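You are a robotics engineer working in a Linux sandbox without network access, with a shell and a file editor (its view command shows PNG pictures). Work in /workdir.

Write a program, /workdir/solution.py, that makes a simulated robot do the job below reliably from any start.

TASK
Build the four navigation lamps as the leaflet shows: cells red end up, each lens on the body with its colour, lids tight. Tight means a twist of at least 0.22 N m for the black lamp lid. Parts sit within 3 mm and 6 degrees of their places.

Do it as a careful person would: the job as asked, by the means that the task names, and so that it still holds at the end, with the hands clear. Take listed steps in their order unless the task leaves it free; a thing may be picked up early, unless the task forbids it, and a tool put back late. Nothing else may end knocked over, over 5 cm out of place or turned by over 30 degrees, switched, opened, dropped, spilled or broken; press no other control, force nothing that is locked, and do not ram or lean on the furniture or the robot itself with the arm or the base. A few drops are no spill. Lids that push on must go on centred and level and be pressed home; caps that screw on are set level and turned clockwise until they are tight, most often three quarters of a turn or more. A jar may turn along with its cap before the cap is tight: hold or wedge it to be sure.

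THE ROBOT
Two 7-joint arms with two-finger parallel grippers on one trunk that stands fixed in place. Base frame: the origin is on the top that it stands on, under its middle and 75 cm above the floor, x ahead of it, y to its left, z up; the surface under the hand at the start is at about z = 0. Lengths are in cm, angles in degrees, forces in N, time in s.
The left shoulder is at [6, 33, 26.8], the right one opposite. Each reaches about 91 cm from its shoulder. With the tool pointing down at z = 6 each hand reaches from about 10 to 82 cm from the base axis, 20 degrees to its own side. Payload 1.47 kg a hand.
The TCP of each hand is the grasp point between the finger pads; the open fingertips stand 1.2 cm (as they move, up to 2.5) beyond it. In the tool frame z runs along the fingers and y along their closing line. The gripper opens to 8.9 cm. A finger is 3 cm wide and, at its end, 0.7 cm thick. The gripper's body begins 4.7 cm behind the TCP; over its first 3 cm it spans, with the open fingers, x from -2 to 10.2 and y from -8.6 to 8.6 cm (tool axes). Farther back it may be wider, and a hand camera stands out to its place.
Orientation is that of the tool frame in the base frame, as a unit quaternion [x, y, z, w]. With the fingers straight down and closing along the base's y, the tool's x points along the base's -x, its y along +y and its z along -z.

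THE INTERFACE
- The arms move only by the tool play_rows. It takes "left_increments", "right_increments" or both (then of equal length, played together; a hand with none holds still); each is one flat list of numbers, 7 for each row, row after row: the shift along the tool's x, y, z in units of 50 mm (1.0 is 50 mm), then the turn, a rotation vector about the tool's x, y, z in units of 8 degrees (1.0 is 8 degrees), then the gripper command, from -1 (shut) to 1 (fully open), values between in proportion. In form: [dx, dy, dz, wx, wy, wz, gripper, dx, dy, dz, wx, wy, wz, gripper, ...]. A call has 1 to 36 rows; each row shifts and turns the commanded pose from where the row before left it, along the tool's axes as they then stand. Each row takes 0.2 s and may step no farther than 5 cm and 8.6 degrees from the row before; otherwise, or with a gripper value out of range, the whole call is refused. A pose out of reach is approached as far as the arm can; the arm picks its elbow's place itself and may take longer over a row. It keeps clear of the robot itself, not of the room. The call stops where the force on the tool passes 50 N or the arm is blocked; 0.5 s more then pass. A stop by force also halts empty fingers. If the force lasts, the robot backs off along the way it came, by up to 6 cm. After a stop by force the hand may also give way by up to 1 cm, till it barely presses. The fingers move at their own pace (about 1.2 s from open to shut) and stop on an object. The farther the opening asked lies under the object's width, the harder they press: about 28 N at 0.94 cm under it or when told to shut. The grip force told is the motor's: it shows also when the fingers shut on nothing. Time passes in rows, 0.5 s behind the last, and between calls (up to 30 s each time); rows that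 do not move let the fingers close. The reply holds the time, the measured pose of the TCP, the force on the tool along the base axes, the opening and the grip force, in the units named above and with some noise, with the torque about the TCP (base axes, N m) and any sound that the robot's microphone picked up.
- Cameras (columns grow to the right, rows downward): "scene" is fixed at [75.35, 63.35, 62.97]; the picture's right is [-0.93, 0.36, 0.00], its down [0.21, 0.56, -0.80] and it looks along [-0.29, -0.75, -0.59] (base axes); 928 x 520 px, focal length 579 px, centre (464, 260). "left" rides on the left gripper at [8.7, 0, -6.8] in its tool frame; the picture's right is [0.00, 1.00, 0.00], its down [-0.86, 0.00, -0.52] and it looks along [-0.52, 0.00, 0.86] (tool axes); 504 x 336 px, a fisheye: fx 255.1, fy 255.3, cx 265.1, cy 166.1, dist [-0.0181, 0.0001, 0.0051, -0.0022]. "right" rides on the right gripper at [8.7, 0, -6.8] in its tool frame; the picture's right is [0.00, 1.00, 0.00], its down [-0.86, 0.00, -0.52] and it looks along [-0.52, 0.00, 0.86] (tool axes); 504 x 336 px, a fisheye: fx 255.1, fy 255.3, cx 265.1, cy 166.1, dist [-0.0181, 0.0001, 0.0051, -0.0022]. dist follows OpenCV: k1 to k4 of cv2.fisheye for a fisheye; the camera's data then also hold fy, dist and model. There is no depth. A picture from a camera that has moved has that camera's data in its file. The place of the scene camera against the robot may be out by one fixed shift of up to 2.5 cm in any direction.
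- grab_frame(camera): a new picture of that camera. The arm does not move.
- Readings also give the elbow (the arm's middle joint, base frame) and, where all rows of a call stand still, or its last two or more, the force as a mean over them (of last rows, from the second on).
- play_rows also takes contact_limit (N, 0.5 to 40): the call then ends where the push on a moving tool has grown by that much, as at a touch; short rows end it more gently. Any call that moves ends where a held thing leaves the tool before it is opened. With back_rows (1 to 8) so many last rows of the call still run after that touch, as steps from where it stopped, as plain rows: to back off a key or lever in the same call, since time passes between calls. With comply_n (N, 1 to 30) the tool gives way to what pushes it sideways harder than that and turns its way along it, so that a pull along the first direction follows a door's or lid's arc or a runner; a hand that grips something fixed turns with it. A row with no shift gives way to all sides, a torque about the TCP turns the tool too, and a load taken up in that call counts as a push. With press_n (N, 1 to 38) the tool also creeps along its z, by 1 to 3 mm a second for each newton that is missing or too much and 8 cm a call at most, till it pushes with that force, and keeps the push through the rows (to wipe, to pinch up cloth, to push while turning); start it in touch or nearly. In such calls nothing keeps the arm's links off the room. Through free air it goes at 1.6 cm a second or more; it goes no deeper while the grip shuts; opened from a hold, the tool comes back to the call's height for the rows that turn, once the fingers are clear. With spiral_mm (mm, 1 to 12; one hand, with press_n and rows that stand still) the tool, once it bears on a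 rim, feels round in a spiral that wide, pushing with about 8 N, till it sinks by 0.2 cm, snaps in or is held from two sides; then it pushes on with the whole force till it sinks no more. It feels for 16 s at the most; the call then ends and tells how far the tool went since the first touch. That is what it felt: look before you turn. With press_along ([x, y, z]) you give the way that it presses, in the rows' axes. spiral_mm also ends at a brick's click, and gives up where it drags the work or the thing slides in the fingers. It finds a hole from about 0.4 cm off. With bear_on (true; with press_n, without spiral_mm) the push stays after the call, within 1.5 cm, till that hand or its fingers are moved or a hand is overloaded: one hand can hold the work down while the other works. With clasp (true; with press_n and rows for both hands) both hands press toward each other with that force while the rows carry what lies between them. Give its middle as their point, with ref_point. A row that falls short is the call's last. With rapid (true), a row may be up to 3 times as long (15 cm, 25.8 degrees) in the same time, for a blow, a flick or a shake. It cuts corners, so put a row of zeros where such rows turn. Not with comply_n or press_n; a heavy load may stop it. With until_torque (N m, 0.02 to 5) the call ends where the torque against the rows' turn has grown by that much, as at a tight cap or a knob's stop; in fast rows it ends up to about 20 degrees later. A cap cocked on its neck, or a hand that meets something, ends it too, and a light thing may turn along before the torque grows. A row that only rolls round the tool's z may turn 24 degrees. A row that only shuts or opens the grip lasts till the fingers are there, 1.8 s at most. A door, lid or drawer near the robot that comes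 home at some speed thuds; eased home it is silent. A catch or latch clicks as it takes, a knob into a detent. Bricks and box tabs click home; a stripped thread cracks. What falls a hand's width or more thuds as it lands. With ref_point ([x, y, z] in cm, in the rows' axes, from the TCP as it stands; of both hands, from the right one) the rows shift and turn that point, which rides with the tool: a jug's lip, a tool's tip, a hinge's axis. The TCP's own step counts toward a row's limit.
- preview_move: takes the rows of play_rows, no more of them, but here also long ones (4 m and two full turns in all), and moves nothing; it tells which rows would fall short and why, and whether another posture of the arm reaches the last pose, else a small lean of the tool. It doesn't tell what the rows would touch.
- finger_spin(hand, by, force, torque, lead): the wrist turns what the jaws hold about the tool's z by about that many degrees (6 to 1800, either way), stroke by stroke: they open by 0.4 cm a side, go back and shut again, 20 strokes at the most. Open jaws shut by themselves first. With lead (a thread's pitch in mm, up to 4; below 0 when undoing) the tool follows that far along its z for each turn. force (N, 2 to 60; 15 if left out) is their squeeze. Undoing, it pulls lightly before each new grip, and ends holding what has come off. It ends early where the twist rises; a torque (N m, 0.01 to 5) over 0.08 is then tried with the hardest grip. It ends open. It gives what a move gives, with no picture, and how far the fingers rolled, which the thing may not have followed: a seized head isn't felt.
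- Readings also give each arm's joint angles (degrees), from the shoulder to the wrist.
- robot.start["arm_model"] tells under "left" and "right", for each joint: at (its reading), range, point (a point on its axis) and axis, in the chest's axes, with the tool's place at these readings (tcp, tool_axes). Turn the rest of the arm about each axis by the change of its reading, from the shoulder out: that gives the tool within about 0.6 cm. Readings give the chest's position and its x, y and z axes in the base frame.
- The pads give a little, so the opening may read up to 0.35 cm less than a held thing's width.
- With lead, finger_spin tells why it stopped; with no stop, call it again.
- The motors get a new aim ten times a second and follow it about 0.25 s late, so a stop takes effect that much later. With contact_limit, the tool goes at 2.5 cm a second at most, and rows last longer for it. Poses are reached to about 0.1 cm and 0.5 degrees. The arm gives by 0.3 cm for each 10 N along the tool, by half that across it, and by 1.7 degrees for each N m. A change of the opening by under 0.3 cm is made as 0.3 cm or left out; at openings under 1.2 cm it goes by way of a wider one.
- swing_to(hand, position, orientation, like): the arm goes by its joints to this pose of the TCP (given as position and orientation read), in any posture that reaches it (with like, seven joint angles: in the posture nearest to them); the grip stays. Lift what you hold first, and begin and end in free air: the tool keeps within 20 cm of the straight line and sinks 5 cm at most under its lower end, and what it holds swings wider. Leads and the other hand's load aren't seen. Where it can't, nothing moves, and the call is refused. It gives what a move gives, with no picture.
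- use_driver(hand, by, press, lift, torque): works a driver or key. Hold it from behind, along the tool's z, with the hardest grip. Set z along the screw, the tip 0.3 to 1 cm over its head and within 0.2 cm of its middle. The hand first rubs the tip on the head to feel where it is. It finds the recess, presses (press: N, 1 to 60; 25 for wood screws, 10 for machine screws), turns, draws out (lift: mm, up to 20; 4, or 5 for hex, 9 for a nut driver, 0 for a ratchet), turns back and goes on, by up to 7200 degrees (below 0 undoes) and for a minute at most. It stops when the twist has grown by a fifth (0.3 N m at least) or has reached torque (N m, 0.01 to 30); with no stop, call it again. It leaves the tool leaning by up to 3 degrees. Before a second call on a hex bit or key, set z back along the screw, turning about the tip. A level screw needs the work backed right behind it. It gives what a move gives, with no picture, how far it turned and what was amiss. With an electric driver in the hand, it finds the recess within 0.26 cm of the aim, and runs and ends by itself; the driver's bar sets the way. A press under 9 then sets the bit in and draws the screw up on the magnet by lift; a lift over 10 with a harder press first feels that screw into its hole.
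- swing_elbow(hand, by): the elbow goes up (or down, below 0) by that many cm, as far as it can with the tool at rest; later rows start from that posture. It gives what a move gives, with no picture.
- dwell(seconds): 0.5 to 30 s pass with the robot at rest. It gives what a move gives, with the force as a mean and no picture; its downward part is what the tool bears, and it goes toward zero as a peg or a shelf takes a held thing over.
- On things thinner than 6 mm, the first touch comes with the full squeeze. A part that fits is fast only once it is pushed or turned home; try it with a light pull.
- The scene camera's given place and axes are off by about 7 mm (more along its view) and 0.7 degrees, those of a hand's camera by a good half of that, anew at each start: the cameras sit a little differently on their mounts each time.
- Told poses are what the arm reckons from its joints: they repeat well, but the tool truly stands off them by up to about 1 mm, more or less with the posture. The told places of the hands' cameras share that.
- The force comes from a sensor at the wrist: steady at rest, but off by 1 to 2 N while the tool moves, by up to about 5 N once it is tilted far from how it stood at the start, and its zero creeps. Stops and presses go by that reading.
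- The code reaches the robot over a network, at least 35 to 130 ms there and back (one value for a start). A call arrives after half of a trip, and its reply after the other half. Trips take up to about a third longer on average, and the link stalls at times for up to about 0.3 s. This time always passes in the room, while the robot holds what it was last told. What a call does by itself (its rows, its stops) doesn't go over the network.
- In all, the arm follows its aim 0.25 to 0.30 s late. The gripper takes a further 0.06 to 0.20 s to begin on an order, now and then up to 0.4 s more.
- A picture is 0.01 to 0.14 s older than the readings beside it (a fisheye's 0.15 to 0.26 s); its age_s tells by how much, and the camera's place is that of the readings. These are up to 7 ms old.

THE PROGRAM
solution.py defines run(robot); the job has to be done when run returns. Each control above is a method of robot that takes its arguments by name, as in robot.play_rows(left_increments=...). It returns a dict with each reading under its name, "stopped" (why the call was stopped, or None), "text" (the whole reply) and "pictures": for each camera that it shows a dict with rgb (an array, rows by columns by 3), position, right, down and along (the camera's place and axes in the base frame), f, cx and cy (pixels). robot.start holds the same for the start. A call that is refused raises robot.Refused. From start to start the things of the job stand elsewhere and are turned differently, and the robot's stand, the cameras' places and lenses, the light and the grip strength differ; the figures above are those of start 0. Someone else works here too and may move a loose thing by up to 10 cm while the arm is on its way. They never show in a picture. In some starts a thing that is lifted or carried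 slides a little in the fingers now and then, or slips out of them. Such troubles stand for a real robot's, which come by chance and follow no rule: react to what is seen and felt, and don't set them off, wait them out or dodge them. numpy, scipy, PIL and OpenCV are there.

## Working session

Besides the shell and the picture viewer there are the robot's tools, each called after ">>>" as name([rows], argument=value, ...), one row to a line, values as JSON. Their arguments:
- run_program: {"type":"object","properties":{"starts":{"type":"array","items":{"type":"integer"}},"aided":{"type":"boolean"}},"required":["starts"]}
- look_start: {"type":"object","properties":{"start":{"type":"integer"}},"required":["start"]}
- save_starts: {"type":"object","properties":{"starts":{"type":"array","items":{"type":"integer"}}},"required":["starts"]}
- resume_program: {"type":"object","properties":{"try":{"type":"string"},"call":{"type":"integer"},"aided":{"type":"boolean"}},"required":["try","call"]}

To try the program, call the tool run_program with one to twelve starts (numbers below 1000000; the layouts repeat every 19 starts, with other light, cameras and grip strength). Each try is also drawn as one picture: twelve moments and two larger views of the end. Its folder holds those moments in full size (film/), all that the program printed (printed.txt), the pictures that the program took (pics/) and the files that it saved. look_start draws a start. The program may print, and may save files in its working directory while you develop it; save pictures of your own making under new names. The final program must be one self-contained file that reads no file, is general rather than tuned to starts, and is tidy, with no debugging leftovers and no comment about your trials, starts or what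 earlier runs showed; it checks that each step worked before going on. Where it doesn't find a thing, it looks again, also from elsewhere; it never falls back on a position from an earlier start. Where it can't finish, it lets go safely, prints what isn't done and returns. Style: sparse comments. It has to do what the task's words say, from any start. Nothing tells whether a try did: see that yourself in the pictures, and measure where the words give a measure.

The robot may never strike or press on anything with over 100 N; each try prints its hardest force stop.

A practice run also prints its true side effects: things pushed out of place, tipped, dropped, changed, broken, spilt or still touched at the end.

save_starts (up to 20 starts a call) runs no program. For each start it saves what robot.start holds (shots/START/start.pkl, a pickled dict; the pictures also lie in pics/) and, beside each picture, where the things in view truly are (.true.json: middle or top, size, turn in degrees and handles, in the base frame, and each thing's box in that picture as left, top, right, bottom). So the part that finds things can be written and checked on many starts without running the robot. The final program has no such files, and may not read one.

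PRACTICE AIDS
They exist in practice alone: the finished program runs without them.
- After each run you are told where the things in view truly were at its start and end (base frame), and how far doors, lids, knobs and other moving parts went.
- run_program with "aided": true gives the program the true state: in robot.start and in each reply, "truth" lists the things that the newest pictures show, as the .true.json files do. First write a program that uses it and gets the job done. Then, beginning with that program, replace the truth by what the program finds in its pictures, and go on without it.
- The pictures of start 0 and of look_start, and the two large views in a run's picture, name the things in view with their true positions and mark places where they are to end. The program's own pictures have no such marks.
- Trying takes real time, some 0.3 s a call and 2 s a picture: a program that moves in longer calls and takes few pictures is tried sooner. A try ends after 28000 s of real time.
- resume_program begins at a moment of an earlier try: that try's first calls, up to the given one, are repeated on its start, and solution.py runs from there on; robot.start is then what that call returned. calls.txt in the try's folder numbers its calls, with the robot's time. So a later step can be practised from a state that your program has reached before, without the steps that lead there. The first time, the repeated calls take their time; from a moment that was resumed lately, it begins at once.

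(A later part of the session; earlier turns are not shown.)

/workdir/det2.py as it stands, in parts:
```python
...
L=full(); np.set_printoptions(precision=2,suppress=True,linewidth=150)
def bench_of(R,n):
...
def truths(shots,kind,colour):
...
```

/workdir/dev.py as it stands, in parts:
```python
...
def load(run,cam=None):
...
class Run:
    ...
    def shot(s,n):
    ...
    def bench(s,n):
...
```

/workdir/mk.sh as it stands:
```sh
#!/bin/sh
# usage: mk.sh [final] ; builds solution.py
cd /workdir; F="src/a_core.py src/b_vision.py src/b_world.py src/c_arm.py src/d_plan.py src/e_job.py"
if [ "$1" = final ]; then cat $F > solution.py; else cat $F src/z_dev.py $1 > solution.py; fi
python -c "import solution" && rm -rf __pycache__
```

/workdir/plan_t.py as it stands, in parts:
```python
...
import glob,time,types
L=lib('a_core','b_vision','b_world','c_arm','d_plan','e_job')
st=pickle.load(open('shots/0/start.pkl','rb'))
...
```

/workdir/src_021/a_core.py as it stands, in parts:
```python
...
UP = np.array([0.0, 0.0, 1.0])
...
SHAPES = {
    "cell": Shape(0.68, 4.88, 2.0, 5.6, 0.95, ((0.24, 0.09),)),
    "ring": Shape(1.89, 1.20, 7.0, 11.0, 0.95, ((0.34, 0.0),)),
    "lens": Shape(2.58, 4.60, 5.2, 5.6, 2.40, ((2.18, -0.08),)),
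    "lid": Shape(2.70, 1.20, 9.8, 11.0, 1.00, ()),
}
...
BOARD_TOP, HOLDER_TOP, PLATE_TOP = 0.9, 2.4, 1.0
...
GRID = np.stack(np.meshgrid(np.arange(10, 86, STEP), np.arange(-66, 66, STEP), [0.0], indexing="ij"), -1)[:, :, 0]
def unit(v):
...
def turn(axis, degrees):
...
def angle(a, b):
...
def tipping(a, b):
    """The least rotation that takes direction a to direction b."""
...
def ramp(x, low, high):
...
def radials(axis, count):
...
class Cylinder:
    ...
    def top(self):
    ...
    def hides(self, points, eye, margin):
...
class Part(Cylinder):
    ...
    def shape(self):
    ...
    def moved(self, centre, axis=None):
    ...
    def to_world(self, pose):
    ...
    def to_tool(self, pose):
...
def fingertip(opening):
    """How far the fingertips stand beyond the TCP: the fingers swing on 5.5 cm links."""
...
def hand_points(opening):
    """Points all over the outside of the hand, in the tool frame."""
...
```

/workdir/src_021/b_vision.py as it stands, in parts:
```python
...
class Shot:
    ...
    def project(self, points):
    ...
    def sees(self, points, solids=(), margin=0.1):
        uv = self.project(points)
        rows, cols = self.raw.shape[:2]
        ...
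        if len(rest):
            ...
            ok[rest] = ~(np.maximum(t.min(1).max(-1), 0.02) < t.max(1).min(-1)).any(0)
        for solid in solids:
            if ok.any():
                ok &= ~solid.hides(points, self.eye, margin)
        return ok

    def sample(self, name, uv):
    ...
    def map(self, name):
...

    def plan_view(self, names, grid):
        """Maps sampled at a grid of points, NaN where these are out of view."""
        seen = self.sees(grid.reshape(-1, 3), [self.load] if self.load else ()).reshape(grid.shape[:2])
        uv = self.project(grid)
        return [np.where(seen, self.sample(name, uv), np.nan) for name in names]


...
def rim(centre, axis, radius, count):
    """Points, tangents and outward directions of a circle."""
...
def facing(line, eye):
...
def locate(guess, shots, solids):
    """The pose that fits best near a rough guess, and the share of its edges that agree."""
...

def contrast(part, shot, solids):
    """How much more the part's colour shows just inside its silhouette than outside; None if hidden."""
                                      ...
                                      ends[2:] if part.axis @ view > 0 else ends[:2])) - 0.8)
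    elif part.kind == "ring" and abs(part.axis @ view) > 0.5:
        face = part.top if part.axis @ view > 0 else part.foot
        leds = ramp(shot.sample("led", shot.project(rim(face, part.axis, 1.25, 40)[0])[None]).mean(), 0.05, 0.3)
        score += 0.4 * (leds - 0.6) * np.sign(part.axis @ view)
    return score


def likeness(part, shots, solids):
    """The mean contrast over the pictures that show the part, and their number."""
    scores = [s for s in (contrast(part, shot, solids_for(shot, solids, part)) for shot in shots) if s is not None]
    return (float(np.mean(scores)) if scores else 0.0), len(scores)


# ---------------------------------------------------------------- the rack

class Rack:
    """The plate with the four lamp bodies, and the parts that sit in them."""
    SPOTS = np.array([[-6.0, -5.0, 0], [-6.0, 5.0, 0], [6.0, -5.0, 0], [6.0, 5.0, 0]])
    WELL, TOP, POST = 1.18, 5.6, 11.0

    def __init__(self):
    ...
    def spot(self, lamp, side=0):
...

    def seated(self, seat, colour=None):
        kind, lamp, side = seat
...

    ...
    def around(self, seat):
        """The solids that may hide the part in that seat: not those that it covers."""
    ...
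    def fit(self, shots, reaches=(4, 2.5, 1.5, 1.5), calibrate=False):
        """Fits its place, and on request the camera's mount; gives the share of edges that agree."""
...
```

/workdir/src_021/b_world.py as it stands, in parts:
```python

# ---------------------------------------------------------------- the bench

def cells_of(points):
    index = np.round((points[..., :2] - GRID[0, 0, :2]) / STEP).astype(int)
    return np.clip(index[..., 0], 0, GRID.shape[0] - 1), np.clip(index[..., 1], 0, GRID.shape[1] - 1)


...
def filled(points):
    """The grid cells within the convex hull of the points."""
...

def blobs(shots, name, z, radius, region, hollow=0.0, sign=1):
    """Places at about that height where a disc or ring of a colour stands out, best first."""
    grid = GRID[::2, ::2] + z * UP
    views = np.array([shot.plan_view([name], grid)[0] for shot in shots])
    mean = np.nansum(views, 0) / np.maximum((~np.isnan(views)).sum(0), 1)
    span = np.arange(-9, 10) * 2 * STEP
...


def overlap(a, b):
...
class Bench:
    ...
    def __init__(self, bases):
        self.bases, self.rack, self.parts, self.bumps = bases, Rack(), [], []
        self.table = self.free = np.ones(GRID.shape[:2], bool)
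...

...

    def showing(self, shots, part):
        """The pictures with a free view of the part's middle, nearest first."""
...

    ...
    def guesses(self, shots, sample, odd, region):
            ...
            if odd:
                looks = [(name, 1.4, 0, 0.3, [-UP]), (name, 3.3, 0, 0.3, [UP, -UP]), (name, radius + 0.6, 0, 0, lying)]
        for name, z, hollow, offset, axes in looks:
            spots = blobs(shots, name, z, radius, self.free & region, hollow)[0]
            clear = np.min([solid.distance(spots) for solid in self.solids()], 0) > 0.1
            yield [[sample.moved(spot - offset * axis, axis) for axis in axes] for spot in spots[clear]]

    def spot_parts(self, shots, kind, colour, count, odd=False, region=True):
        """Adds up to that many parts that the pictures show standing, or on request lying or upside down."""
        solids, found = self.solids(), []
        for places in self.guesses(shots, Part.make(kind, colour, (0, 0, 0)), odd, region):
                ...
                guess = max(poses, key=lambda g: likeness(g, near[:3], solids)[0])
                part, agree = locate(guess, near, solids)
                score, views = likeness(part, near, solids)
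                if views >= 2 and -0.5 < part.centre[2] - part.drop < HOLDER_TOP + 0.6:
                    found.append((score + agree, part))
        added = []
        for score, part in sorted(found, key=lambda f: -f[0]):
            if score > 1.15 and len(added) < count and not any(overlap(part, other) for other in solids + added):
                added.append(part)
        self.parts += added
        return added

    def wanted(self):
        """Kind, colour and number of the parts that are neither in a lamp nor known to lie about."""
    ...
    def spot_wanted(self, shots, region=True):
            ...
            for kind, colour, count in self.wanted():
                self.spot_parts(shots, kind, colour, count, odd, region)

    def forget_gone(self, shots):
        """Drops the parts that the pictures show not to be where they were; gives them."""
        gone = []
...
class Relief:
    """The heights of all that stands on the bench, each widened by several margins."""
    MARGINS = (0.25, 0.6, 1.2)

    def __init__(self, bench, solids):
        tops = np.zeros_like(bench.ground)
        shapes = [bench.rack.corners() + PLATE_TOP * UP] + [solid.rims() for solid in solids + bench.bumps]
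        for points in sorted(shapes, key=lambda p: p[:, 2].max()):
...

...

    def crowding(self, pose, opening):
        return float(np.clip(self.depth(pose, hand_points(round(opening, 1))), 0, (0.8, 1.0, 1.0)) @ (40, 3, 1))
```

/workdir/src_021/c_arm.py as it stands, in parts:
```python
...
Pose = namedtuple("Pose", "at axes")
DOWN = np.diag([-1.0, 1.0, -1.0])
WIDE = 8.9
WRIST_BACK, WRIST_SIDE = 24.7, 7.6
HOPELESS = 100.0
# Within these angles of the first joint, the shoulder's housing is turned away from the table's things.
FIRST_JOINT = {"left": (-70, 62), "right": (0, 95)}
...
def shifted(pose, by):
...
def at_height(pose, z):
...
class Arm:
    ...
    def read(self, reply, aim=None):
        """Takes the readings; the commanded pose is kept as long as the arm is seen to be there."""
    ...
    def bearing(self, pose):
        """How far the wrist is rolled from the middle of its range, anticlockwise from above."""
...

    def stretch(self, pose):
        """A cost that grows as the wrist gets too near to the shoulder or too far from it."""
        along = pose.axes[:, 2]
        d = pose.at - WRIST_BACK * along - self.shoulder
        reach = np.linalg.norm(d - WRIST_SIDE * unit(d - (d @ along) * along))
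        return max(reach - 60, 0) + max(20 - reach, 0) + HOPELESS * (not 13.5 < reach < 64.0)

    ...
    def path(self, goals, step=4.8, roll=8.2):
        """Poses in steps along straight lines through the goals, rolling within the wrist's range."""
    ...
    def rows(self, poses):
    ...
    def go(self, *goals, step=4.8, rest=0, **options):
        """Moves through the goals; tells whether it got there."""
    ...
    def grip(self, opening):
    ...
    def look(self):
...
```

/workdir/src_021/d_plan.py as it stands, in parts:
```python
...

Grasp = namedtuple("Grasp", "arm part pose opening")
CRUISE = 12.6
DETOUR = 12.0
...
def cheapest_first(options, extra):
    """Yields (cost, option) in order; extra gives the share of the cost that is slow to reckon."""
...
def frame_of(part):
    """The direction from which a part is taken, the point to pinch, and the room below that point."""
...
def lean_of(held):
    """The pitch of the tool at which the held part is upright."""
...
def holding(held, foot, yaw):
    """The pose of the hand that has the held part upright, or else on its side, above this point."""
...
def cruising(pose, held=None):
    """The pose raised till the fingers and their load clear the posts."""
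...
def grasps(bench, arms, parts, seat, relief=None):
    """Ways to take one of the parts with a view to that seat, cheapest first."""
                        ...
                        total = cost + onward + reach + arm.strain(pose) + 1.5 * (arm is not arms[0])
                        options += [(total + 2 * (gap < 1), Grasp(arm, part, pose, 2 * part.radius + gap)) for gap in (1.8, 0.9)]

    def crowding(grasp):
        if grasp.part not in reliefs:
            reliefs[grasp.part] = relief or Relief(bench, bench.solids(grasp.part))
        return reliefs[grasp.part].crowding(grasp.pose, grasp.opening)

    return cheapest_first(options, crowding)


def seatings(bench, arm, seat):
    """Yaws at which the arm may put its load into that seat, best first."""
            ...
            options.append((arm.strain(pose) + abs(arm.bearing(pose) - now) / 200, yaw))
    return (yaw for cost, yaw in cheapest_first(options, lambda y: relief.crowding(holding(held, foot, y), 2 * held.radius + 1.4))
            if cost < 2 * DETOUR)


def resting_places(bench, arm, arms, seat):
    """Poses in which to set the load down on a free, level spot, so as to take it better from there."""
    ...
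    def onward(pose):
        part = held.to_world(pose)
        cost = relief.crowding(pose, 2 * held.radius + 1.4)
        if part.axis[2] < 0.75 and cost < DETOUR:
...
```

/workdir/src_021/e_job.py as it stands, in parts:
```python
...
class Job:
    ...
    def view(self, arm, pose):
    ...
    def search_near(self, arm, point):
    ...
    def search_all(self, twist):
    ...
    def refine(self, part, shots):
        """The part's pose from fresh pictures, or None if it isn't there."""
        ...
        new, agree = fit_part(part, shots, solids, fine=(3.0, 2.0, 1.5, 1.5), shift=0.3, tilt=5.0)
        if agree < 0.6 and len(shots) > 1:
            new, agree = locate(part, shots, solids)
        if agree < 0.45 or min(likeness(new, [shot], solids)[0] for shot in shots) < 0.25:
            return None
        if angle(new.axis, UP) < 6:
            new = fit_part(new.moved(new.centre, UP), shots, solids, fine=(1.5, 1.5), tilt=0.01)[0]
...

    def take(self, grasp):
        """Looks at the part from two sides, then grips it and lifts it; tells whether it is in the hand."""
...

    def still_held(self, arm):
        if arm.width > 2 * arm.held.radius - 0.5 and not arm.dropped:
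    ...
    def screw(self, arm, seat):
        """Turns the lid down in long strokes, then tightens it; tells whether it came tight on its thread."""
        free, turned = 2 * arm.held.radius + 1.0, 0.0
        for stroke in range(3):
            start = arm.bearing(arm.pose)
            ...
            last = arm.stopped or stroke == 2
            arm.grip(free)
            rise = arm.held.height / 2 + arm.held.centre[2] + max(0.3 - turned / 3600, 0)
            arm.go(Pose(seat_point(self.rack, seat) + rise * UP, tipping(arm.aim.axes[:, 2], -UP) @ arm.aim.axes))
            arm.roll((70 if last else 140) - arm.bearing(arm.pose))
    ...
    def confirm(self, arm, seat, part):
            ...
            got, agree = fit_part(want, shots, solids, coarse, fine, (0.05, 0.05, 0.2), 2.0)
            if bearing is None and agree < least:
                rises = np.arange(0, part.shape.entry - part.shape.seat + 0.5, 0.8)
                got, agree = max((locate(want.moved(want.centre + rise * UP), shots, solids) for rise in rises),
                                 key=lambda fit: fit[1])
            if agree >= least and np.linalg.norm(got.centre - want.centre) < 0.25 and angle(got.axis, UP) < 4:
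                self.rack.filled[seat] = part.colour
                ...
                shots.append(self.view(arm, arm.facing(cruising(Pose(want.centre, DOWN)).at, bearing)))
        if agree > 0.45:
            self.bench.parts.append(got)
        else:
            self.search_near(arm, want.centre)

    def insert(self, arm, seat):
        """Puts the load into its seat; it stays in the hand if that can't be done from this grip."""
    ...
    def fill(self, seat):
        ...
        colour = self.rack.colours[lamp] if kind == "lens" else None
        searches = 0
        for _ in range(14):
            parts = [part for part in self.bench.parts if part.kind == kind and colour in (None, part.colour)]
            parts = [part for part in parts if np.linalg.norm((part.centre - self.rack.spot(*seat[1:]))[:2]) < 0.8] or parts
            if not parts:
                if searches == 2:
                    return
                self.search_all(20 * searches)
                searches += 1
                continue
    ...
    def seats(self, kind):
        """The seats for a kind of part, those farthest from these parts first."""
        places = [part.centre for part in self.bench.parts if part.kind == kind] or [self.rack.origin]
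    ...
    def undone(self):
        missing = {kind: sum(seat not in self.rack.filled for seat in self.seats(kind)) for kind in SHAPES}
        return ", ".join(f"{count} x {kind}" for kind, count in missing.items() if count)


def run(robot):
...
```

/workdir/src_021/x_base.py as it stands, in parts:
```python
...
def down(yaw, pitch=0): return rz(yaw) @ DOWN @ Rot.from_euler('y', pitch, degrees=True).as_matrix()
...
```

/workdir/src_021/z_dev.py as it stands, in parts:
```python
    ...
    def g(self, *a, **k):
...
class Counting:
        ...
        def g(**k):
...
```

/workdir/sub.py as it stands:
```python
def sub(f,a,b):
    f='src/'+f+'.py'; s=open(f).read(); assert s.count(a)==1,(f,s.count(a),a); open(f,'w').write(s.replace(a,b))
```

```bash
cd /workdir
cat > /tmp/e.py <<'E'
import sys; sys.path.insert(0,'/workdir')
from sub import sub
# ---- vision
sub('b_vision','''    def plan_view(self, names, grid):
        """Maps sampled at a grid of points, NaN where these are out of view."""
        seen = self.sees(grid.reshape(-1, 3), [self.load] if self.load else ()).reshape(grid.shape[:2])
''','''    def plan_view(self, names, grid, solids=()):
        """Maps sampled at a grid of points, NaN where these are out of view."""
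        seen = self.sees(grid.reshape(-1, 3), [*solids, self.load] if self.load else solids).reshape(grid.shape[:2])
''')
sub('b_vision','''        for solid in solids:
            if ok.any():
                ok &= ~solid.hides(points, self.eye, margin)
''','''        for solid in solids:
            ok[ok] = ~solid.hides(points[ok], self.eye, margin)
''')
sub('b_vision','''def contrast(part, shot, solids):''','''def looks_like_top(part, shot, face):
    """How much a face looks like the top, from 0 to 1: a ring has its LEDs there, a lid has its hole below."""
    circle = shot.project(rim(face, part.axis, 1.25, 40)[0])[None]
    if part.kind == "ring":
        return ramp(shot.sample("led", circle).mean(), 0.05, 0.3)
    middle = shot.sample("value", shot.project(rim(face, part.axis, 0.2, 8)[0])[None])
    return ramp(middle.min() / (np.median(shot.sample("value", circle)) + 1), 0.5, 0.8)


def contrast(part, shot, solids):''')
sub('b_vision','''    elif part.kind == "ring" and abs(part.axis @ view) > 0.5:
        face = part.top if part.axis @ view > 0 else part.foot
        leds = ramp(shot.sample("led", shot.project(rim(face, part.axis, 1.25, 40)[0])[None]).mean(), 0.05, 0.3)
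        score += 0.4 * (leds - 0.6) * np.sign(part.axis @ view)
    return score
''','''    elif part.kind != "lens" and abs(part.axis @ view) > 0.5:
        match = looks_like_top(part, shot, part.top) if part.axis @ view > 0 else 1 - looks_like_top(part, shot, part.foot)
        score += 0.4 * (match - 0.6)
    return score
''')
sub('b_vision','''    return (float(np.mean(scores)) if scores else 0.0), len(scores)
''','''    return (float(np.mean(scores)) if scores else 0.0), len(scores)


def right_way(part, shots, solids):
    """The part, end for end if it clearly looks more like that; a lens is the same either way."""
    other = part.moved(part.centre, -part.axis)
    if part.kind == "lens":
        return other if other.axis[2] > 0.75 else part
    return other if likeness(other, shots, solids)[0] > likeness(part, shots, solids)[0] + 0.15 else part
''')
sub('b_vision','''    def seated(self, seat, colour=None):''','''    def vacant(self, kind):
        seats = [(kind, lamp, side) for lamp in range(4) for side in ((-1, 1) if kind == "cell" else (0,))]
        return [seat for seat in seats if seat not in self.filled]

    def seated(self, seat, colour=None):''')
# ---- world
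sub('b_world','''def blobs(shots, name, z, radius, region, hollow=0.0, sign=1):''','''def blobs(shots, name, z, radius, region, hollow=0.0, solids=(), sign=1):''')
sub('b_world','''shot.plan_view([name], grid)[0] for shot in shots])
    mean''','''shot.plan_view([name], grid, solids)[0] for shot in shots])
    mean''')
sub('b_world','''self.bases, self.rack, self.parts, self.bumps = bases, Rack(), [], []''','''self.bases, self.rack, self.parts, self.failures = bases, Rack(), [], []''')
sub('b_world','''    def showing(self, shots, part):''','''    def failures_at(self, part):
        return [grasp for grasp in self.failures if np.linalg.norm(grasp.part.centre - part.centre) < 1.2]

    def showing(self, shots, part):''')
sub('b_world','''                looks = [(name, 1.4, 0, 0.3, [-UP]), (name, 3.3, 0, 0.3, [UP, -UP]), (name, radius + 0.6, 0, 0, lying)]
        for name, z, hollow, offset, axes in looks:
            spots = blobs(shots, name, z, radius, self.free & region, hollow)[0]
''','''                looks += [(name, 3.3, 0, 0.3, [UP]), (name, radius + 0.6, 0, 0, lying)]
        for name, z, hollow, offset, axes in looks:
            spots = blobs(shots, name, z, radius, self.free & region, hollow, self.solids() if odd else ())[0]
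''')
sub('b_world','''        """Adds up to that many parts that the pictures show standing, or on request lying or upside down."""
''','''        """Adds up to that many parts that the pictures show standing, or on request in odd poses."""
''')
sub('b_world','''                part, agree = locate(guess, near, solids)
                score, views = likeness(part, near, solids)
                if views >= 2 and -0.5 < part.centre[2] - part.drop < HOLDER_TOP + 0.6:
                    found.append((score + agree, part))
        added = []
        for score, part in sorted(found, key=lambda f: -f[0]):
            if score > 1.15 and len(added) < count and not any(overlap(part, other) for other in solids + added):
                added.append(part)
        self.parts += added
        return added
''','''                score, part = self.examine(guess, near, solids)
                if -0.5 < part.centre[2] - part.drop < HOLDER_TOP + 0.6:
                    found.append((score - ODD * (odd or part.axis[2] < 0.75), part))
        added = []
        for score, part in sorted(found, key=lambda f: -f[0]):
            if score > SURE and len(added) < count and not any(overlap(part, other) for other in solids + added):
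                added.append(part)
        self.parts += added

    def spot_on_lamps(self, shots, kind, colour):
        """Adds a part that has landed on a lamp or has stuck on its way in."""
        found = []
        for seat in self.rack.vacant(kind):
            home, solids = self.rack.seated(seat, colour), self.rack.around(seat) + self.parts
            near = [s for s in shots if np.linalg.norm(s.eye - home.centre) < 28 and s.sees(home.top[None])[0]]
            rises = np.arange(0, home.shape.entry - home.shape.seat + 0.5, 0.8)
            guess = max((home.moved(home.centre + rise * UP) for rise in rises), key=lambda g: likeness(g, near, solids)[0])
            found.append(self.examine(guess, near, solids))
        for score, part in sorted(found, key=lambda f: -f[0])[:1]:
            if score > SURE + ODD and not any(overlap(part, other) for other in self.solids() if isinstance(other, Part)
                                              and other.kind == kind):
                self.parts.append(part)
''')
sub('b_world','''    def spot_parts(self, shots,''','''    def examine(self, guess, shots, solids):
        """How sure it is that there is such a part near the guess, and that part."""
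        part, agree = locate(guess, shots, solids)
        part = right_way(part, shots, solids)
        score, views = likeness(part, shots, solids)
        return (score + agree - 0.15 * len(self.failures_at(part))) * (views >= 2), part

    def spot_parts(self, shots,''')
sub('b_world','''                self.spot_parts(shots, kind, colour, count, odd, region)
''','''                self.spot_parts(shots, kind, colour, count, odd, region)
        for kind, colour, _ in self.wanted():
            self.spot_on_lamps(shots, kind, colour)
''')
sub('b_world','''# ---------------------------------------------------------------- the bench
''','''# ---------------------------------------------------------------- the bench

# The score at which a sighting is believed, and how much more it takes for a part in an odd pose.
SURE, ODD = 1.15, 0.25

''')
sub('b_world','''MARGINS = (0.25, 0.6, 1.2)''','''MARGINS = (0.0, 0.25, 0.6, 1.2)''')
sub('b_world','''for solid in solids + bench.bumps]''','''for solid in solids]''')
sub('b_world','''    def crowding(self, pose, opening):
        return float(np.clip(self.depth(pose, hand_points(round(opening, 1))), 0, (0.8, 1.0, 1.0)) @ (40, 3, 1))
''','''    def crowding(self, arm, pose, opening):
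        """A cost for how near the hand, and the wrist if it is low, come to things."""
        depth, wrist = self.depth(pose, hand_points(round(opening, 1))), arm.wrist(pose)
        if wrist[2] < 24:
            depth = np.maximum(depth, self.depth(Pose(wrist, DOWN), WRIST_BALL))
        return float(np.clip(depth[1:], 0, (0.8, 1.0, 1.0)) @ (40, 3, 1)) + HOPELESS * (depth[0] > 0.45)
''')
# ---- arm
sub('c_arm','''WRIST_BACK, WRIST_SIDE = 24.7, 7.6
''','''WRIST_BACK, WRIST_SIDE = 24.7, 7.6
WRIST_BALL = np.concatenate([9.5 * np.cos(t) * radials(UP, 36) + 8.0 * np.sin(t) * UP for t in np.linspace(0, 1.4, 7)])
''')
sub('c_arm','''    def stretch(self, pose):
        """A cost that grows as the wrist gets too near to the shoulder or too far from it."""
        along = pose.axes[:, 2]
        d = pose.at - WRIST_BACK * along - self.shoulder
        reach = np.linalg.norm(d - WRIST_SIDE * unit(d - (d @ along) * along))
''','''    def wrist(self, pose):
        along = pose.axes[:, 2]
        d = pose.at - WRIST_BACK * along - self.shoulder
        return self.shoulder + d - WRIST_SIDE * unit(d - (d @ along) * along)

    def stretch(self, pose):
        """A cost that grows as the wrist gets too near to the shoulder or too far from it."""
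        reach = np.linalg.norm(self.wrist(pose) - self.shoulder)
''')
# ---- plan
sub('d_plan','''Grasp = namedtuple("Grasp", "arm part pose opening")
''','''# slack: how far above the pose the fingers may come to rest on something and still be shut.
Grasp = namedtuple("Grasp", "arm part pose opening slack")
''')
sub('d_plan','''                        options += [(total + 2 * (gap < 1), Grasp(arm, part, pose, 2 * part.radius + gap)) for gap in (1.8, 0.9)]

    def crowding(grasp):
        if grasp.part not in reliefs:
            reliefs[grasp.part] = relief or Relief(bench, bench.solids(grasp.part))
        return reliefs[grasp.part].crowding(grasp.pose, grasp.opening)

    return cheapest_first(options, crowding)
''','''                        options += [(total + 2 * (gap < 1) + 10 * (slack > 0), Grasp(arm, part, pose, 2 * part.radius + gap, slack))
                                    for gap in (1.8, 0.9) for slack in ((0,) if pitch else (0, 0.85 if lying else 0.6))]

    def hindrance(grasp):
        arm, part, pose, opening, slack = grasp
        if part not in reliefs:
            reliefs[part] = relief or Relief(bench, bench.solids(part))
        repeats = sum(20 * (old.pose.axes[:, 1] @ pose.axes[:, 1]) ** 4 + 4 * (old.arm is arm)
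                      + 4 * (np.trace(old.pose.axes.T @ pose.axes) > 2.9) for old in bench.failures_at(part) if slack < old.slack)
        return reliefs[part].crowding(arm, shifted(pose, slack * UP), opening) + 50 * np.tanh(repeats / 50)

    return cheapest_first(options, hindrance)
''')
sub('d_plan','''    return (yaw for cost, yaw in cheapest_first(options, lambda y: relief.crowding(holding(held, foot, y), 2 * held.radius + 1.4))
            if cost < 2 * DETOUR)
''','''    ranked = cheapest_first(options, lambda yaw: relief.crowding(arm, holding(held, foot, yaw), 2 * held.radius + 1.4))
    return (yaw for cost, yaw in ranked if cost < 2 * DETOUR)
''')
sub('d_plan','''cost = relief.crowding(pose, 2 * held.radius + 1.4)''','''cost = relief.crowding(arm, pose, 2 * held.radius + 1.4)''')
E
python /tmp/e.py; cat plan_t.py det2.py det3.py
```

```text
from dev import *
import glob,time,types
L=lib('a_core','b_vision','b_world','c_arm','d_plan','e_job')
st=pickle.load(open('shots/0/start.pkl','rb'))
for run in sorted(glob.glob('runs/01[23]_*')):
    S,racks=cached(L,run); A=S['left']+S['right']
    job=L.Job(types.SimpleNamespace(start=st)); b=job.bench; job.rack=b.rack=racks['right']; b.map_ground(A); b.spot_wanted(A); b.map_holder(A)
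    t=time.time(); o=[]
    for kind in L.SHAPES:
        for seat in job.seats(kind):
            for k in range(4):
                col=b.rack.colours[seat[1]] if kind=='lens' else None
                P=[p for p in b.parts if p.kind==kind and col in (None,p.colour)]
                c,g=next(L.grasps(b,job.arms,P,seat)); a=g.arm
                if a is not job.arms[0]: job.arms.reverse()
                a.aim=g.pose; a.held=g.part.to_tool(g.pose); b.parts.remove(g.part)
                y=next(L.seatings(b,a,seat),None); o.append('%s%s%.0f'%(kind[:2],a.side[0].upper(),c)+('/%.0f'%L.lean_of(a.held) if abs(L.lean_of(a.held))>1 else ''))
                if y is not None: b.rack.filled[seat]=g.part.colour; a.held=None; break
                p=next(L.resting_places(b,a,job.arms,seat)); q=a.held.to_world(p); b.parts.append(q); a.held=None; o.append('->(%.0f,%.0f,%s)'%(*q.centre[:2],'up' if q.axis[2]>.7 else '%.0f'%np.degrees(np.arctan2(q.axis[1],q.axis[0]))))
    print(run[9:],'%.0fs'%(time.time()-t),' '.join(o))
import sys,glob; from dev import *
from multiprocessing import Pool
L=full(); np.set_printoptions(precision=2,suppress=True,linewidth=150)
def bench_of(R,n):
    g=R.log; sh=[]
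    cams={}
    for k in range(len(g)):
        if g[k]['tag']!='survey': break
        cams[g[k]['side']]=g[k]['cam']
    last={e['side']:e['cam'] for e in g[:k+3]}
    for e in g[k:]: last[e['side']]=e['cam']
    for i in range(k):
        s=R.shot(i); s.camera.shift,s.camera.twist,s.camera.gains=last[g[i]['side']]; sh.append(s)
    b=R.bench(k); b.bases=[np.array([6,33,0]),np.array([6,-33,0])]; gr=b.ground.copy(); b.map_ground(sh); b.ground=gr
    return b.table,b.free,sh
def truths(shots,kind,colour):
    T={}
    for s in shots:
        for t in s.e['truth'] or []:
            if t['name'].endswith(kind) and (kind!='lens' or colour in t['name']): T[tuple(t['centre'])]=t
    return list(T.values())
def cands(b,shots,kind,colour,count,region=True):
    solids=b.solids(); out=[]
    for odd in (False,True):
      for places in b.guesses(shots,L.Part.make(kind,colour,(0,0,0)),odd,region):
        for rank,poses in enumerate(places[:count+6]):
            near=b.showing(shots,poses[0])[:6]
            guess=max(poses,key=lambda g:L.likeness(g,near[:3],solids)[0])
            part,agree=L.locate(guess,near,solids); score,views=L.likeness(part,near,solids)
            if views>=1 and -0.5<part.centre[2]-part.drop<3: out.append((part,score,agree,views,odd,rank))
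    return out
def one(run):
    R=Run(L,run); g=R.log; table,free,sv=bench_of(R,0); rows=[]
    ns=[n for n in range(len(g)) if g[n]['tag']=='search_near'][::3][:3]
    for n in ns:
        shots=[R.shot(n+k) for k in range(3)]; b=R.bench(n+2); b.table,b.free=table,free; b.forget_gone(shots)
        for kind,colour,count in b.wanted():
            T=truths(shots,kind,colour); best={}
            for part,score,agree,views,odd,rank in cands(b,shots,kind,colour,count):
                t=min(T,key=lambda t:np.linalg.norm(t['centre']-part.centre),default=None)
                real=t is not None and np.linalg.norm(t['centre']-part.centre)<0.7 and abs(t['tilt']-L.angle(part.axis,L.UP))<12
                near=t is not None and np.linalg.norm(t['centre']-part.centre)<2.5
                key='REAL' if real else 'near' if near else 'fake'
                if score+agree>best.get(key,(0,))[0]: best[key]=(score+agree,'%s %.2f+%.2f v%d r%d%s'%(key,score,agree,views,rank,'o'*odd),part)
            rows.append('%s:%d %s '%(run[5:],n,kind)+' | '.join(v[1]+(' %s t%.0f'%(np.round(v[2].centre,0),L.angle(v[2].axis,L.UP)) if k!='near' else '') for k,v in sorted(best.items())))
    return rows
if __name__=='__main__':
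    for r in Pool(8).map(one,[r for a in sys.argv[1:] for r in sorted(glob.glob('runs/%s_*'%a))]): 
        if r: print('\n'.join(r))
from det2 import *
def sv(run):
    R=Run(L,run); table,free,shots=bench_of(R,0); n=len(shots); b=R.bench(n); b.table,b.free=table,free; out=[]
    for p in b.parts:
        near=b.showing(shots,p)[:6]; solids=b.solids(p)
        q,agree=L.locate(p,near,solids); score,views=L.likeness(q,near,solids); fl=L.likeness(q.moved(q.centre,-q.axis),near,solids)[0]
        out.append((p.kind,score,agree,score+agree,score-fl,run[5:],np.round(p.centre,0)))
    ring=[(run[5:],t['centre'],t['tilt']) for e in R.log for t in e['truth'] or [] if t['name'].split()[-1] in('ring','lid','lens') and t['tilt']>30]
    return out,len(b.parts),ring[-1:]
res=Pool(8).map(sv,[r for a in sys.argv[1:] for r in sorted(glob.glob('runs/%s_*'%a))])
print([r[1] for r in res],[r[2] for r in res if r[2]])
for kind in L.SHAPES:
    rows=[x for r in res for x in r[0] if x[0]==kind]; A=np.array([x[1:5] for x in rows]); print(kind,len(A),'min',A.min(0),'p3',np.percentile(A,3,axis=0),'med',np.median(A,0))
    for x in sorted(rows,key=lambda x:x[3])[:2]: print('   ',np.array(x[1:5]),x[5:])
```

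```bash
cd /workdir && cat > /tmp/e.py <<'E'
import sys; sys.path.insert(0,'/workdir')
from sub import sub
sub('e_job','''        if agree < 0.6 and len(shots) > 1:
            new, agree = locate(part, shots, solids)
        if agree < 0.45 or min(likeness(new, [shot], solids)[0] for shot in shots) < 0.25:
            return None
''','''        if agree < 0.6:
            new, agree = locate(part, shots, solids)
        new = right_way(new, shots, solids)
        if agree < 0.45 or any(views and score < 0.25 for score, views in (likeness(new, [shot], solids) for shot in shots)):
            return None
''')
a=open('src/e_job.py').read()
i,j=a.index('    def take(self, grasp):'),a.index('    def still_held(self, arm):')
a=a[:i]+'''    def close_up(self, grasp):
        """Pictures of the part from the side and from just above the grasp; none if the scene has changed."""
        arm, part, pose, arm.opening, _ = grasp
        side = -np.sign(arm.bearing(pose) - arm.bearing(arm.aim)) or 1
        side *= 1 if abs(arm.bearing(pose) + 70 * side) < 125 else -1
        aside = arm.facing(cruising(Pose(part.centre + 6 * UP, DOWN)).at, arm.bearing(pose) + 70 * side)
        if arm.stretch(aside) > 3.5:
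            aside = cruising(Pose(pose.at + 4 * UP, turn(pose.axes[:, 2], -50 * side) @ pose.axes))
        first = self.view(arm, aside)
        gone = self.bench.forget_gone([first])
        if gone:
            self.search_near(arm, gone[0].centre)
            return []
        clear = Relief(self.bench, self.bench.solids()).depth(pose, hand_points(round(arm.opening, 1)))[-1] + 0.3
        return [first, self.view(arm, shifted(pose, max(frame_of(part)[1][2] + 6.5 - pose.at[2], clear) * UP))]

    def take(self, grasp):
        """Looks at the part, feels its way down, grips and lifts it; tells whether it is in the hand."""
        arm, part, pose, opening, slack = grasp
        planned, shots = replace(part), self.close_up(grasp)
        if not shots:
            return False
        if not self.refine(part, shots):
            return self.lose(grasp)
        if np.linalg.norm(part.centre - planned.centre) > 0.6 or angle(part.axis, planned.axis) > 9:
            return False
        back, before, tilt = arm.aim, part.centre, tipping(planned.axis, part.axis)
        pose = Pose(part.centre + tilt @ (pose.at - planned.centre), tilt @ pose.axes)
        arm.go(at_height(pose, back.at[2] - 0.5), pose, step=0.5, rest=2, contact_limit=4)
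        short = arm.pose.at - pose.at
        if short[2] > slack + 0.22 or np.linalg.norm(short[:2]) > 0.5:
            self.bench.failures.append(grasp._replace(slack=max(short[2] - 0.2, slack + 0.02)))
            arm.go(back)
            return False
        there = self.refine(part, shots + [arm.look()]) and np.linalg.norm(part.centre - before) < 0.35
        if there:
            arm.grip(0.0)
        if not (there and -0.5 < arm.width - 2 * part.radius < 0.3):
            arm.grip(opening)
            arm.go(back)
            return self.lose(grasp)
        held = part.to_tool(arm.pose)
        arm.held = held.moved(held.centre * (1, 0, 1), held.axis * (1, 0, 1))
        self.bench.parts.remove(part)
        arm.taken_at = arm.pose
        arm.go(shifted(arm.aim, 2.5 * UP), step=1.5)
        return self.still_held(arm)

    def lose(self, grasp):
        self.bench.failures.append(grasp._replace(slack=np.inf))
        self.bench.parts.remove(grasp.part)
        self.search_near(grasp.arm, grasp.part.centre)
        return False

'''+a[j:]
open('src/e_job.py','w').write(a)
sub('e_job','''            rise = arm.held.height / 2 + arm.held.centre[2] + max(0.3 - turned / 3600, 0)
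''','''            rise = lid.height - lid.bite + fingertip(2 * lid.radius) + max(0.3 - turned / 3600, 0)
''')
sub('e_job','''        free, turned = 2 * arm.held.radius + 1.0, 0.0
''','''        lid, turned = SHAPES["lid"], 0.0
''')
sub('e_job','''            arm.grip(free)
''','''            arm.grip(2 * lid.radius + 1.0)
''')
sub('e_job','''            if bearing is None and agree < least:
                rises = np.arange(0, part.shape.entry - part.shape.seat + 0.5, 0.8)
                got, agree = max((locate(want.moved(want.centre + rise * UP), shots, solids) for rise in rises),
                                 key=lambda fit: fit[1])
''','')
sub('e_job','''        if agree > 0.45:
            self.bench.parts.append(got)
        else:
            self.search_near(arm, want.centre)
''','''        self.bench.spot_on_lamps(shots, part.kind, part.colour)
        if any(wanted[:2] == (part.kind, part.colour) for wanted in self.bench.wanted()):
            self.search_near(arm, want.centre)
''')
sub('e_job','''        searches = 0
        for _ in range(14):
''','''        searches, self.bench.failures = 0, []
        for _ in range(20):
''')
sub('e_job','''            parts = [part for part in parts if np.linalg.norm((part.centre - self.rack.spot(*seat[1:]))[:2]) < 0.8] or parts
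''','''            parts = [part for part in parts if self.rack.bears(part)] or parts
''')
sub('e_job','''                self.search_all(20 * searches)
''','''                self.bench.failures *= not searches
                self.search_all(20 * searches)
''')
sub('e_job','''        """The seats for a kind of part,''','''        """The vacant seats for a kind of part,''')
sub('e_job','''        seats = [(kind, lamp, side) for lamp in range(4) for side in ((-1, 1) if kind == "cell" else (0,))]
        return sorted(seats, key''','''        return sorted(self.rack.vacant(kind), key''')
sub('e_job','''        missing = {kind: sum(seat not in self.rack.filled for seat in self.seats(kind)) for kind in SHAPES}
        return ", ".join(f"{count} x {kind}" for kind, count in missing.items() if count)
''','''        return ", ".join(f"{len(self.rack.vacant(kind))} x {kind}" for kind in SHAPES if self.rack.vacant(kind))
''')
sub('b_vision','''    def vacant(self, kind):''','''    def bears(self, part):
        return any(np.linalg.norm((part.centre - self.spot(lamp))[:2]) < 2.6 for lamp in range(4))

    def vacant(self, kind):''')
E
python /tmp/e.py; ./mk.sh; cat > det4.py <<'E'
# replay of search_near detections with the present code, against truth
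from det2 import *
import time
def one(run):
    R=Run(L,run); g=R.log; table,free,sv=bench_of(R,0); rows=[]
    ns=[n for n in range(len(g)) if g[n]['tag']=='search_near'][::3][:4]
    for n in ns:
        shots=[R.shot(n+k) for k in range(3)]; b=R.bench(n+2); b.table,b.free=table,free; b.forget_gone(shots)
        W=b.wanted(); k=len(b.parts); sc={}; ex=b.examine
        def examine(*a):
            r=ex(*a); sc[id(r[1])]=r; return r
        b.examine=examine; t0=time.process_time()
        b.spot_wanted(shots,np.linalg.norm(L.GRID[...,:2]-shots[1].pose[0][:2],axis=-1)<26); t0=time.process_time()-t0; o=[]
        for p in b.parts[k:]:
            t=min(truths(shots,p.kind,p.colour),key=lambda t:np.linalg.norm(t['centre']-p.centre),default=None)
            ok=t is not None and np.linalg.norm(t['centre']-p.centre)<0.7 and (abs(t['tilt']-L.angle(p.axis,L.UP))<12 or p.kind=='lens')
            o.append('%s %s %.2f t%.0f'%('ok' if ok else 'WRONG %s %s'%(np.round(p.centre,0),t and (t['centre'],t['tilt'])),p.kind,sc[id(p)][0],L.angle(p.axis,L.UP)))
        rows.append('%s:%d %.0fs '%(run[5:],n,t0)+' | '.join(o)+(' MISSING %s'%b.wanted() if b.wanted() else ''))
    return rows
if __name__=='__main__':
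    for r in Pool(8).map(one,[r for a in sys.argv[1:] for r in sorted(glob.glob('runs/%s_*'%a))]): 
        if r: print('\n'.join(r))
E
nproc; python det4.py 017 020 021 | cut -c1-170
```

```text
2
017_start13:89 1s ok cell 1.96 t90
017_start4:70 0s ok ring 1.92 t1
017_start9:80 1s ok ring 1.83 t0
020_start19:111 0s WRONG [52. 27.  1.] None lid 2.05 t3
020_start21:60 0s ok cell 1.91 t0
020_start21:113 0s WRONG [62. 17.  1.] None lid 2.08 t2
020_start29:80 0s ok ring 1.86 t2
020_start34:75 1s ok ring 1.90 t1
020_start36:79 0s ok cell 2.02 t1
020_start36:94 0s ok ring 1.88 t0
020_start43:90 0s ok lens 1.94 t0
020_start48:68 1s ok cell 1.95 t90
021_start22:33 0s ok cell 1.91 t0 | ok cell 1.86 t0 | ok cell 1.79 t0
021_start22:39 1s ok cell 1.99 t52
021_start22:91 0s ok lens 1.69 t1 | ok ring 1.89 t2
021_start22:136 0s ok lens 1.85 t1
021_start23:30 0s ok cell 1.88 t0
021_start23:49 0s ok cell 1.73 t1
021_start23:66 0s ok cell 2.03 t0
021_start23:72 0s ok cell 2.03 t0
021_start25:59 1s ok cell 1.87 t88
021_start25:94 1s ok ring 2.01 t178
021_start25:115 0s ok lens 1.68 t2
021_start25:160 0s WRONG [48. 20.  2.] None lid 2.06 t4
021_start27:38 0s ok cell 1.89 t0
021_start27:89 2s  MISSING [('ring', 'white', 1)]
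021_start27:100 2s  MISSING [('ring', 'white', 1)]
021_start27:105 2s  MISSING [('ring', 'white', 1)]
021_start28:50 0s ok cell 1.63 t2
021_start28:87 0s ok ring 1.90 t179
021_start28:114 0s ok lens 1.94 t1
021_start28:125 0s WRONG [55. -1.  2.] None lid 1.93 t179
021_start30:51 1s ok cell 1.97 t119
021_start30:66 1s ok cell 1.87 t117
021_start30:71 1s ok cell 1.92 t118
021_start30:76 1s ok cell 1.92 t117
021_start31:25 0s ok cell 1.77 t0
021_start31:66 0s ok cell 1.92 t0
021_start31:72 0s ok cell 1.92 t0
021_start31:78 0s ok cell 1.88 t0
021_start35:25 1s ok cell 1.66 t89
```

```bash
cd /workdir && cat > ref_t.py <<'E'
# replays refine on the pictures of every take, and the survey
from det2 import *
import types
def one(run):
    R=Run(L,run); g=R.log; out=[]; M=[]
    table,free,sv=bench_of(R,0); n=len(sv); b=R.bench(n); old=b.parts; b.parts=[]; b.table,b.free=table,free; b.spot_wanted(sv)
    bad=[p.name for p in old if not any(q.kind==p.kind and np.linalg.norm(q.centre-p.centre)<0.6 and q.axis@p.axis>.9 for q in b.parts)]
    if bad or len(b.parts)!=20: out.append('%s survey %d %s'%(run[5:],len(b.parts),bad))
    for n in range(2,len(g)-1):
        if all(g[n-k]['tag']=='take' for k in range(3)) and g[n+1]['held'] and not g[n]['held']:
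            shots=[R.shot(n-k) for k in (2,1,0)]; b=R.bench(n); P=[p for p in b.parts if p.kind==g[n+1]['held'][0]]
            p=min(P,key=lambda p:np.linalg.norm(p.centre-g[n]['pose'][0])); job=types.SimpleNamespace(bench=b)
            for S in (shots[:2],shots):
                ax=p.axis; so=b.solids(p); m=L.likeness(p,S,so)[0]-L.likeness(p.moved(p.centre,-ax),S,so)[0]; M.append((p.kind,m))
                r=L.Job.refine(job,p,S)
                if r is None or r.axis@ax<.9: out.append('%s:%d %s %s m%.2f'%(run[5:],n,p.kind,'None' if r is None else 'FLIP',m)); break
    return out,M
if __name__=='__main__':
    res=Pool(2).map(one,[r for a in sys.argv[1:] for r in sorted(glob.glob('runs/%s_*'%a))])
    for r in res:
        if r[0]: print('\n'.join(r[0]))
    for k in ('cell','ring','lid'):
        m=np.array([x[1] for r in res for x in r[1] if x[0]==k]); print(k,len(m),np.sort(m)[:8],np.median(m))
E
time python ref_t.py 017 020 021 022; python - <<'E'
import pickle
log=pickle.load(open('/workdir/runs/021_start27/log.pkl','rb'))
for n in (88,89,90,91,110,115,120): print(n,log[n]['tag'],log[n]['pose'][0],[(t['centre'],t['tilt']) for t in log[n]['truth'] if 'ring' in t['name']])
E
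```

```text
021_start23 survey 19 ['red lens']
021_start25:99 ring FLIP m-0.40
021_start28:92 ring FLIP m-0.40
021_start31 survey 12 ['red lens', 'green lens', 'yellow lens', 'white lens', 'lid', 'lid', 'lid', 'cell']
022_start1 survey 8 ['lid', 'ring', 'ring', 'ring', 'ring', 'cell', 'cell', 'cell', 'cell', 'cell', 'cell', 'cell', 'cell']
022_start1:24 lid FLIP m-0.40
022_start1:43 ring FLIP m-0.40
022_start102 survey 17 ['lid', 'ring', 'ring', 'ring', 'ring']
022_start102:46 lid FLIP m-0.40
022_start102:59 ring FLIP m-0.27
022_start103 survey 20 ['lid']
022_start103:24 lid FLIP m-0.40
022_start103:28 lid FLIP m-0.20
022_start103:37 ring FLIP m-0.40
022_start14 survey 9 ['lid', 'ring', 'ring', 'ring', 'ring', 'cell', 'cell', 'cell', 'cell', 'cell', 'cell', 'cell']
022_start14:24 lid FLIP m-0.40
022_start14:28 lid FLIP m-0.20
022_start14:37 ring FLIP m-0.40
022_start17 survey 8 ['lid', 'ring', 'ring', 'ring', 'ring', 'cell', 'cell', 'cell', 'cell', 'cell', 'cell', 'cell', 'cell']
022_start17:24 lid FLIP m-0.40
022_start17:28 lid FLIP m-0.20
022_start17:37 ring FLIP m-0.40
022_start4 survey 20 ['lid']
022_start4:24 lid FLIP m-0.40
022_start4:28 lid FLIP m-0.20
022_start4:37 ring FLIP m-0.40
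cell 554 [0.18 0.19 0.19 0.2  0.21 0.22 0.25 0.25] 0.25979849944512073
ring 238 [-0.4  -0.4  -0.4  -0.4  -0.4  -0.4  -0.4  -0.27] 0.4000000059604645
lid 252 [-0.4 -0.4 -0.4 -0.4 -0.4 -0.4 -0.2 -0.2] 0.3999999761581421
88 take [ 42.64 -24.13   3.51] [([65.7, 4.0, 7.7], 0), ([65.0, -8.0, 7.7], 0), ([41.7, -17.5, 1.6], 0), ([42.7, -24.0, 1.6], 0)]
89 search_near [50.26 -9.99 22.01] [([65.7, 4.0, 7.7], 0), ([65.0, -8.0, 7.7], 0), ([41.7, -17.5, 1.6], 0), ([36.2, -2.6, 0.7], 0)]
90 search_near [51.69 -6.95 22.03] [([65.7, 4.0, 7.7], 0), ([65.0, -8.0, 7.7], 0), ([41.7, -17.5, 1.6], 0), ([36.2, -2.6, 0.7], 0)]
91 search_near [48.4  -6.64 22.1 ] [([65.7, 4.0, 7.7], 0), ([65.0, -8.0, 7.7], 0), ([41.7, -17.5, 1.6], 0), ([36.2, -2.6, 0.7], 0)]
110 search_near [56.27 -5.77 20.33] [([65.7, 4.0, 7.7], 0), ([65.0, -8.0, 7.7], 0), ([55.7, 4.6, 7.7], 0), ([36.2, -2.6, 0.7], 0)]
115 search_near [52.49 -9.   22.01] [([65.7, 4.0, 7.7], 0), ([65.0, -8.0, 7.7], 0), ([55.7, 4.6, 7.7], 0), ([36.2, -2.6, 0.7], 0)]
120 search_near [53.35 10.13 21.75] [([65.7, 4.0, 7.7], 0), ([65.0, -8.0, 7.7], 0), ([55.8, 4.6, 7.7], 0), ([36.2, -2.6, 0.7], 0)]
real	3m25.048s
user	6m27.831s
sys	0m2.432s
```

```bash
cd /workdir && cat > plan_t.py <<'E'
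from det2 import *
import time,types
st=pickle.load(open('shots/0/start.pkl','rb'))
def job_of(run):
    R=Run(L,run); table,free,sv=bench_of(R,0); b=R.bench(len(sv)); b.table,b.free=table,free
    job=L.Job(types.SimpleNamespace(start=st)); job.bench=b; job.rack=b.rack; return job
def one(run):
    job=job_of(run); b=job.bench; t=time.process_time(); o=[]
    for kind in L.SHAPES:
        for seat in job.seats(kind):
            for k in range(4):
                col=b.rack.colours[seat[1]] if kind=='lens' else None
                P=[p for p in b.parts if p.kind==kind and col in (None,p.colour)]
                c,g=next(L.grasps(b,job.arms,P,seat),(None,None))
                if g is None: return run+' '.join(o)+' NO GRASP '+kind
                a=g.arm
                if a is not job.arms[0]: job.arms.reverse()
                a.aim=g.pose; a.held=g.part.to_tool(g.pose); b.parts.remove(g.part)
                y=next(L.seatings(b,a,seat),None)
                if c>6 or g.slack: o.append('%s%s%.0f'%(kind[:2],a.side[0].upper(),c)+('/%.0f'%L.lean_of(a.held) if abs(L.lean_of(a.held))>1 else '')+'S'*(g.slack>0))
                if y is not None: b.rack.filled[seat]=g.part.colour; a.held=None; break
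                p=next(L.resting_places(b,a,job.arms,seat)); q=a.held.to_world(p); b.parts.append(q); a.held=None; o.append('->(%.0f,%.0f,%s)'%(*q.centre[:2],'up' if q.axis[2]>.7 else '%.0f'%np.degrees(np.arctan2(q.axis[1],q.axis[0]))))
    return '%s L%d %.0fs '%(run[5:],int(run.split('start')[1])%19,time.process_time()-t)+' '.join(o)
if __name__=='__main__':
    for r in Pool(2).map(one,[r for a in sys.argv[1:] for r in sorted(glob.glob('runs/%s_*'%a))]): print(r)
E
time python plan_t.py 017 020
```

```text
017_start10 L10 3s ceR14 ->(42,-10,up) ceR30/142 ->(54,-36,-0) ceR12/55 ->(56,-34,up)
017_start11 L11 2s 
017_start12 L12 3s liL12 ->(50,12,up)
017_start13 L13 3s ceR30/90 ->(36,-12,90) ceR12/55 ->(38,-10,up)
017_start16 L16 2s 
017_start3 L3 2s 
017_start4 L4 2s 
017_start5 L5 2s 
017_start6 L6 3s ceR12 ->(44,-8,up)
017_start7 L7 3s liL12 ->(54,12,up)
017_start8 L8 4s ceR12 ->(46,-8,up) ceR14 ->(46,-8,up) liL12 ->(50,16,up) liL14/12 ->(62,16,up)
017_start9 L9 2s 
020_start19 L0 2s 
020_start20 L1 3s ceR14 ->(46,-6,up)
020_start21 L2 2s 
020_start26 L7 3s liL12 ->(50,12,up)
020_start29 L10 3s ceR14 ->(46,-18,up) ceR30/142 ->(54,-36,-0) ceR12/55 ->(56,-34,up)
020_start32 L13 3s ceR30/90 ->(36,-12,90) ceR12/55 ->(38,-10,up)
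020_start33 L14 3s 
020_start34 L15 2s 
020_start36 L17 2s 
020_start37 L18 2s 
020_start43 L5 3s ceR14 ->(46,-18,up)
020_start48 L10 3s ceR14 ->(46,-18,up) ceR30/142 ->(54,-36,-0) ceR12/55 ->(56,-34,up)
real	0m49.913s
user	1m33.727s
sys	0m1.508s
```

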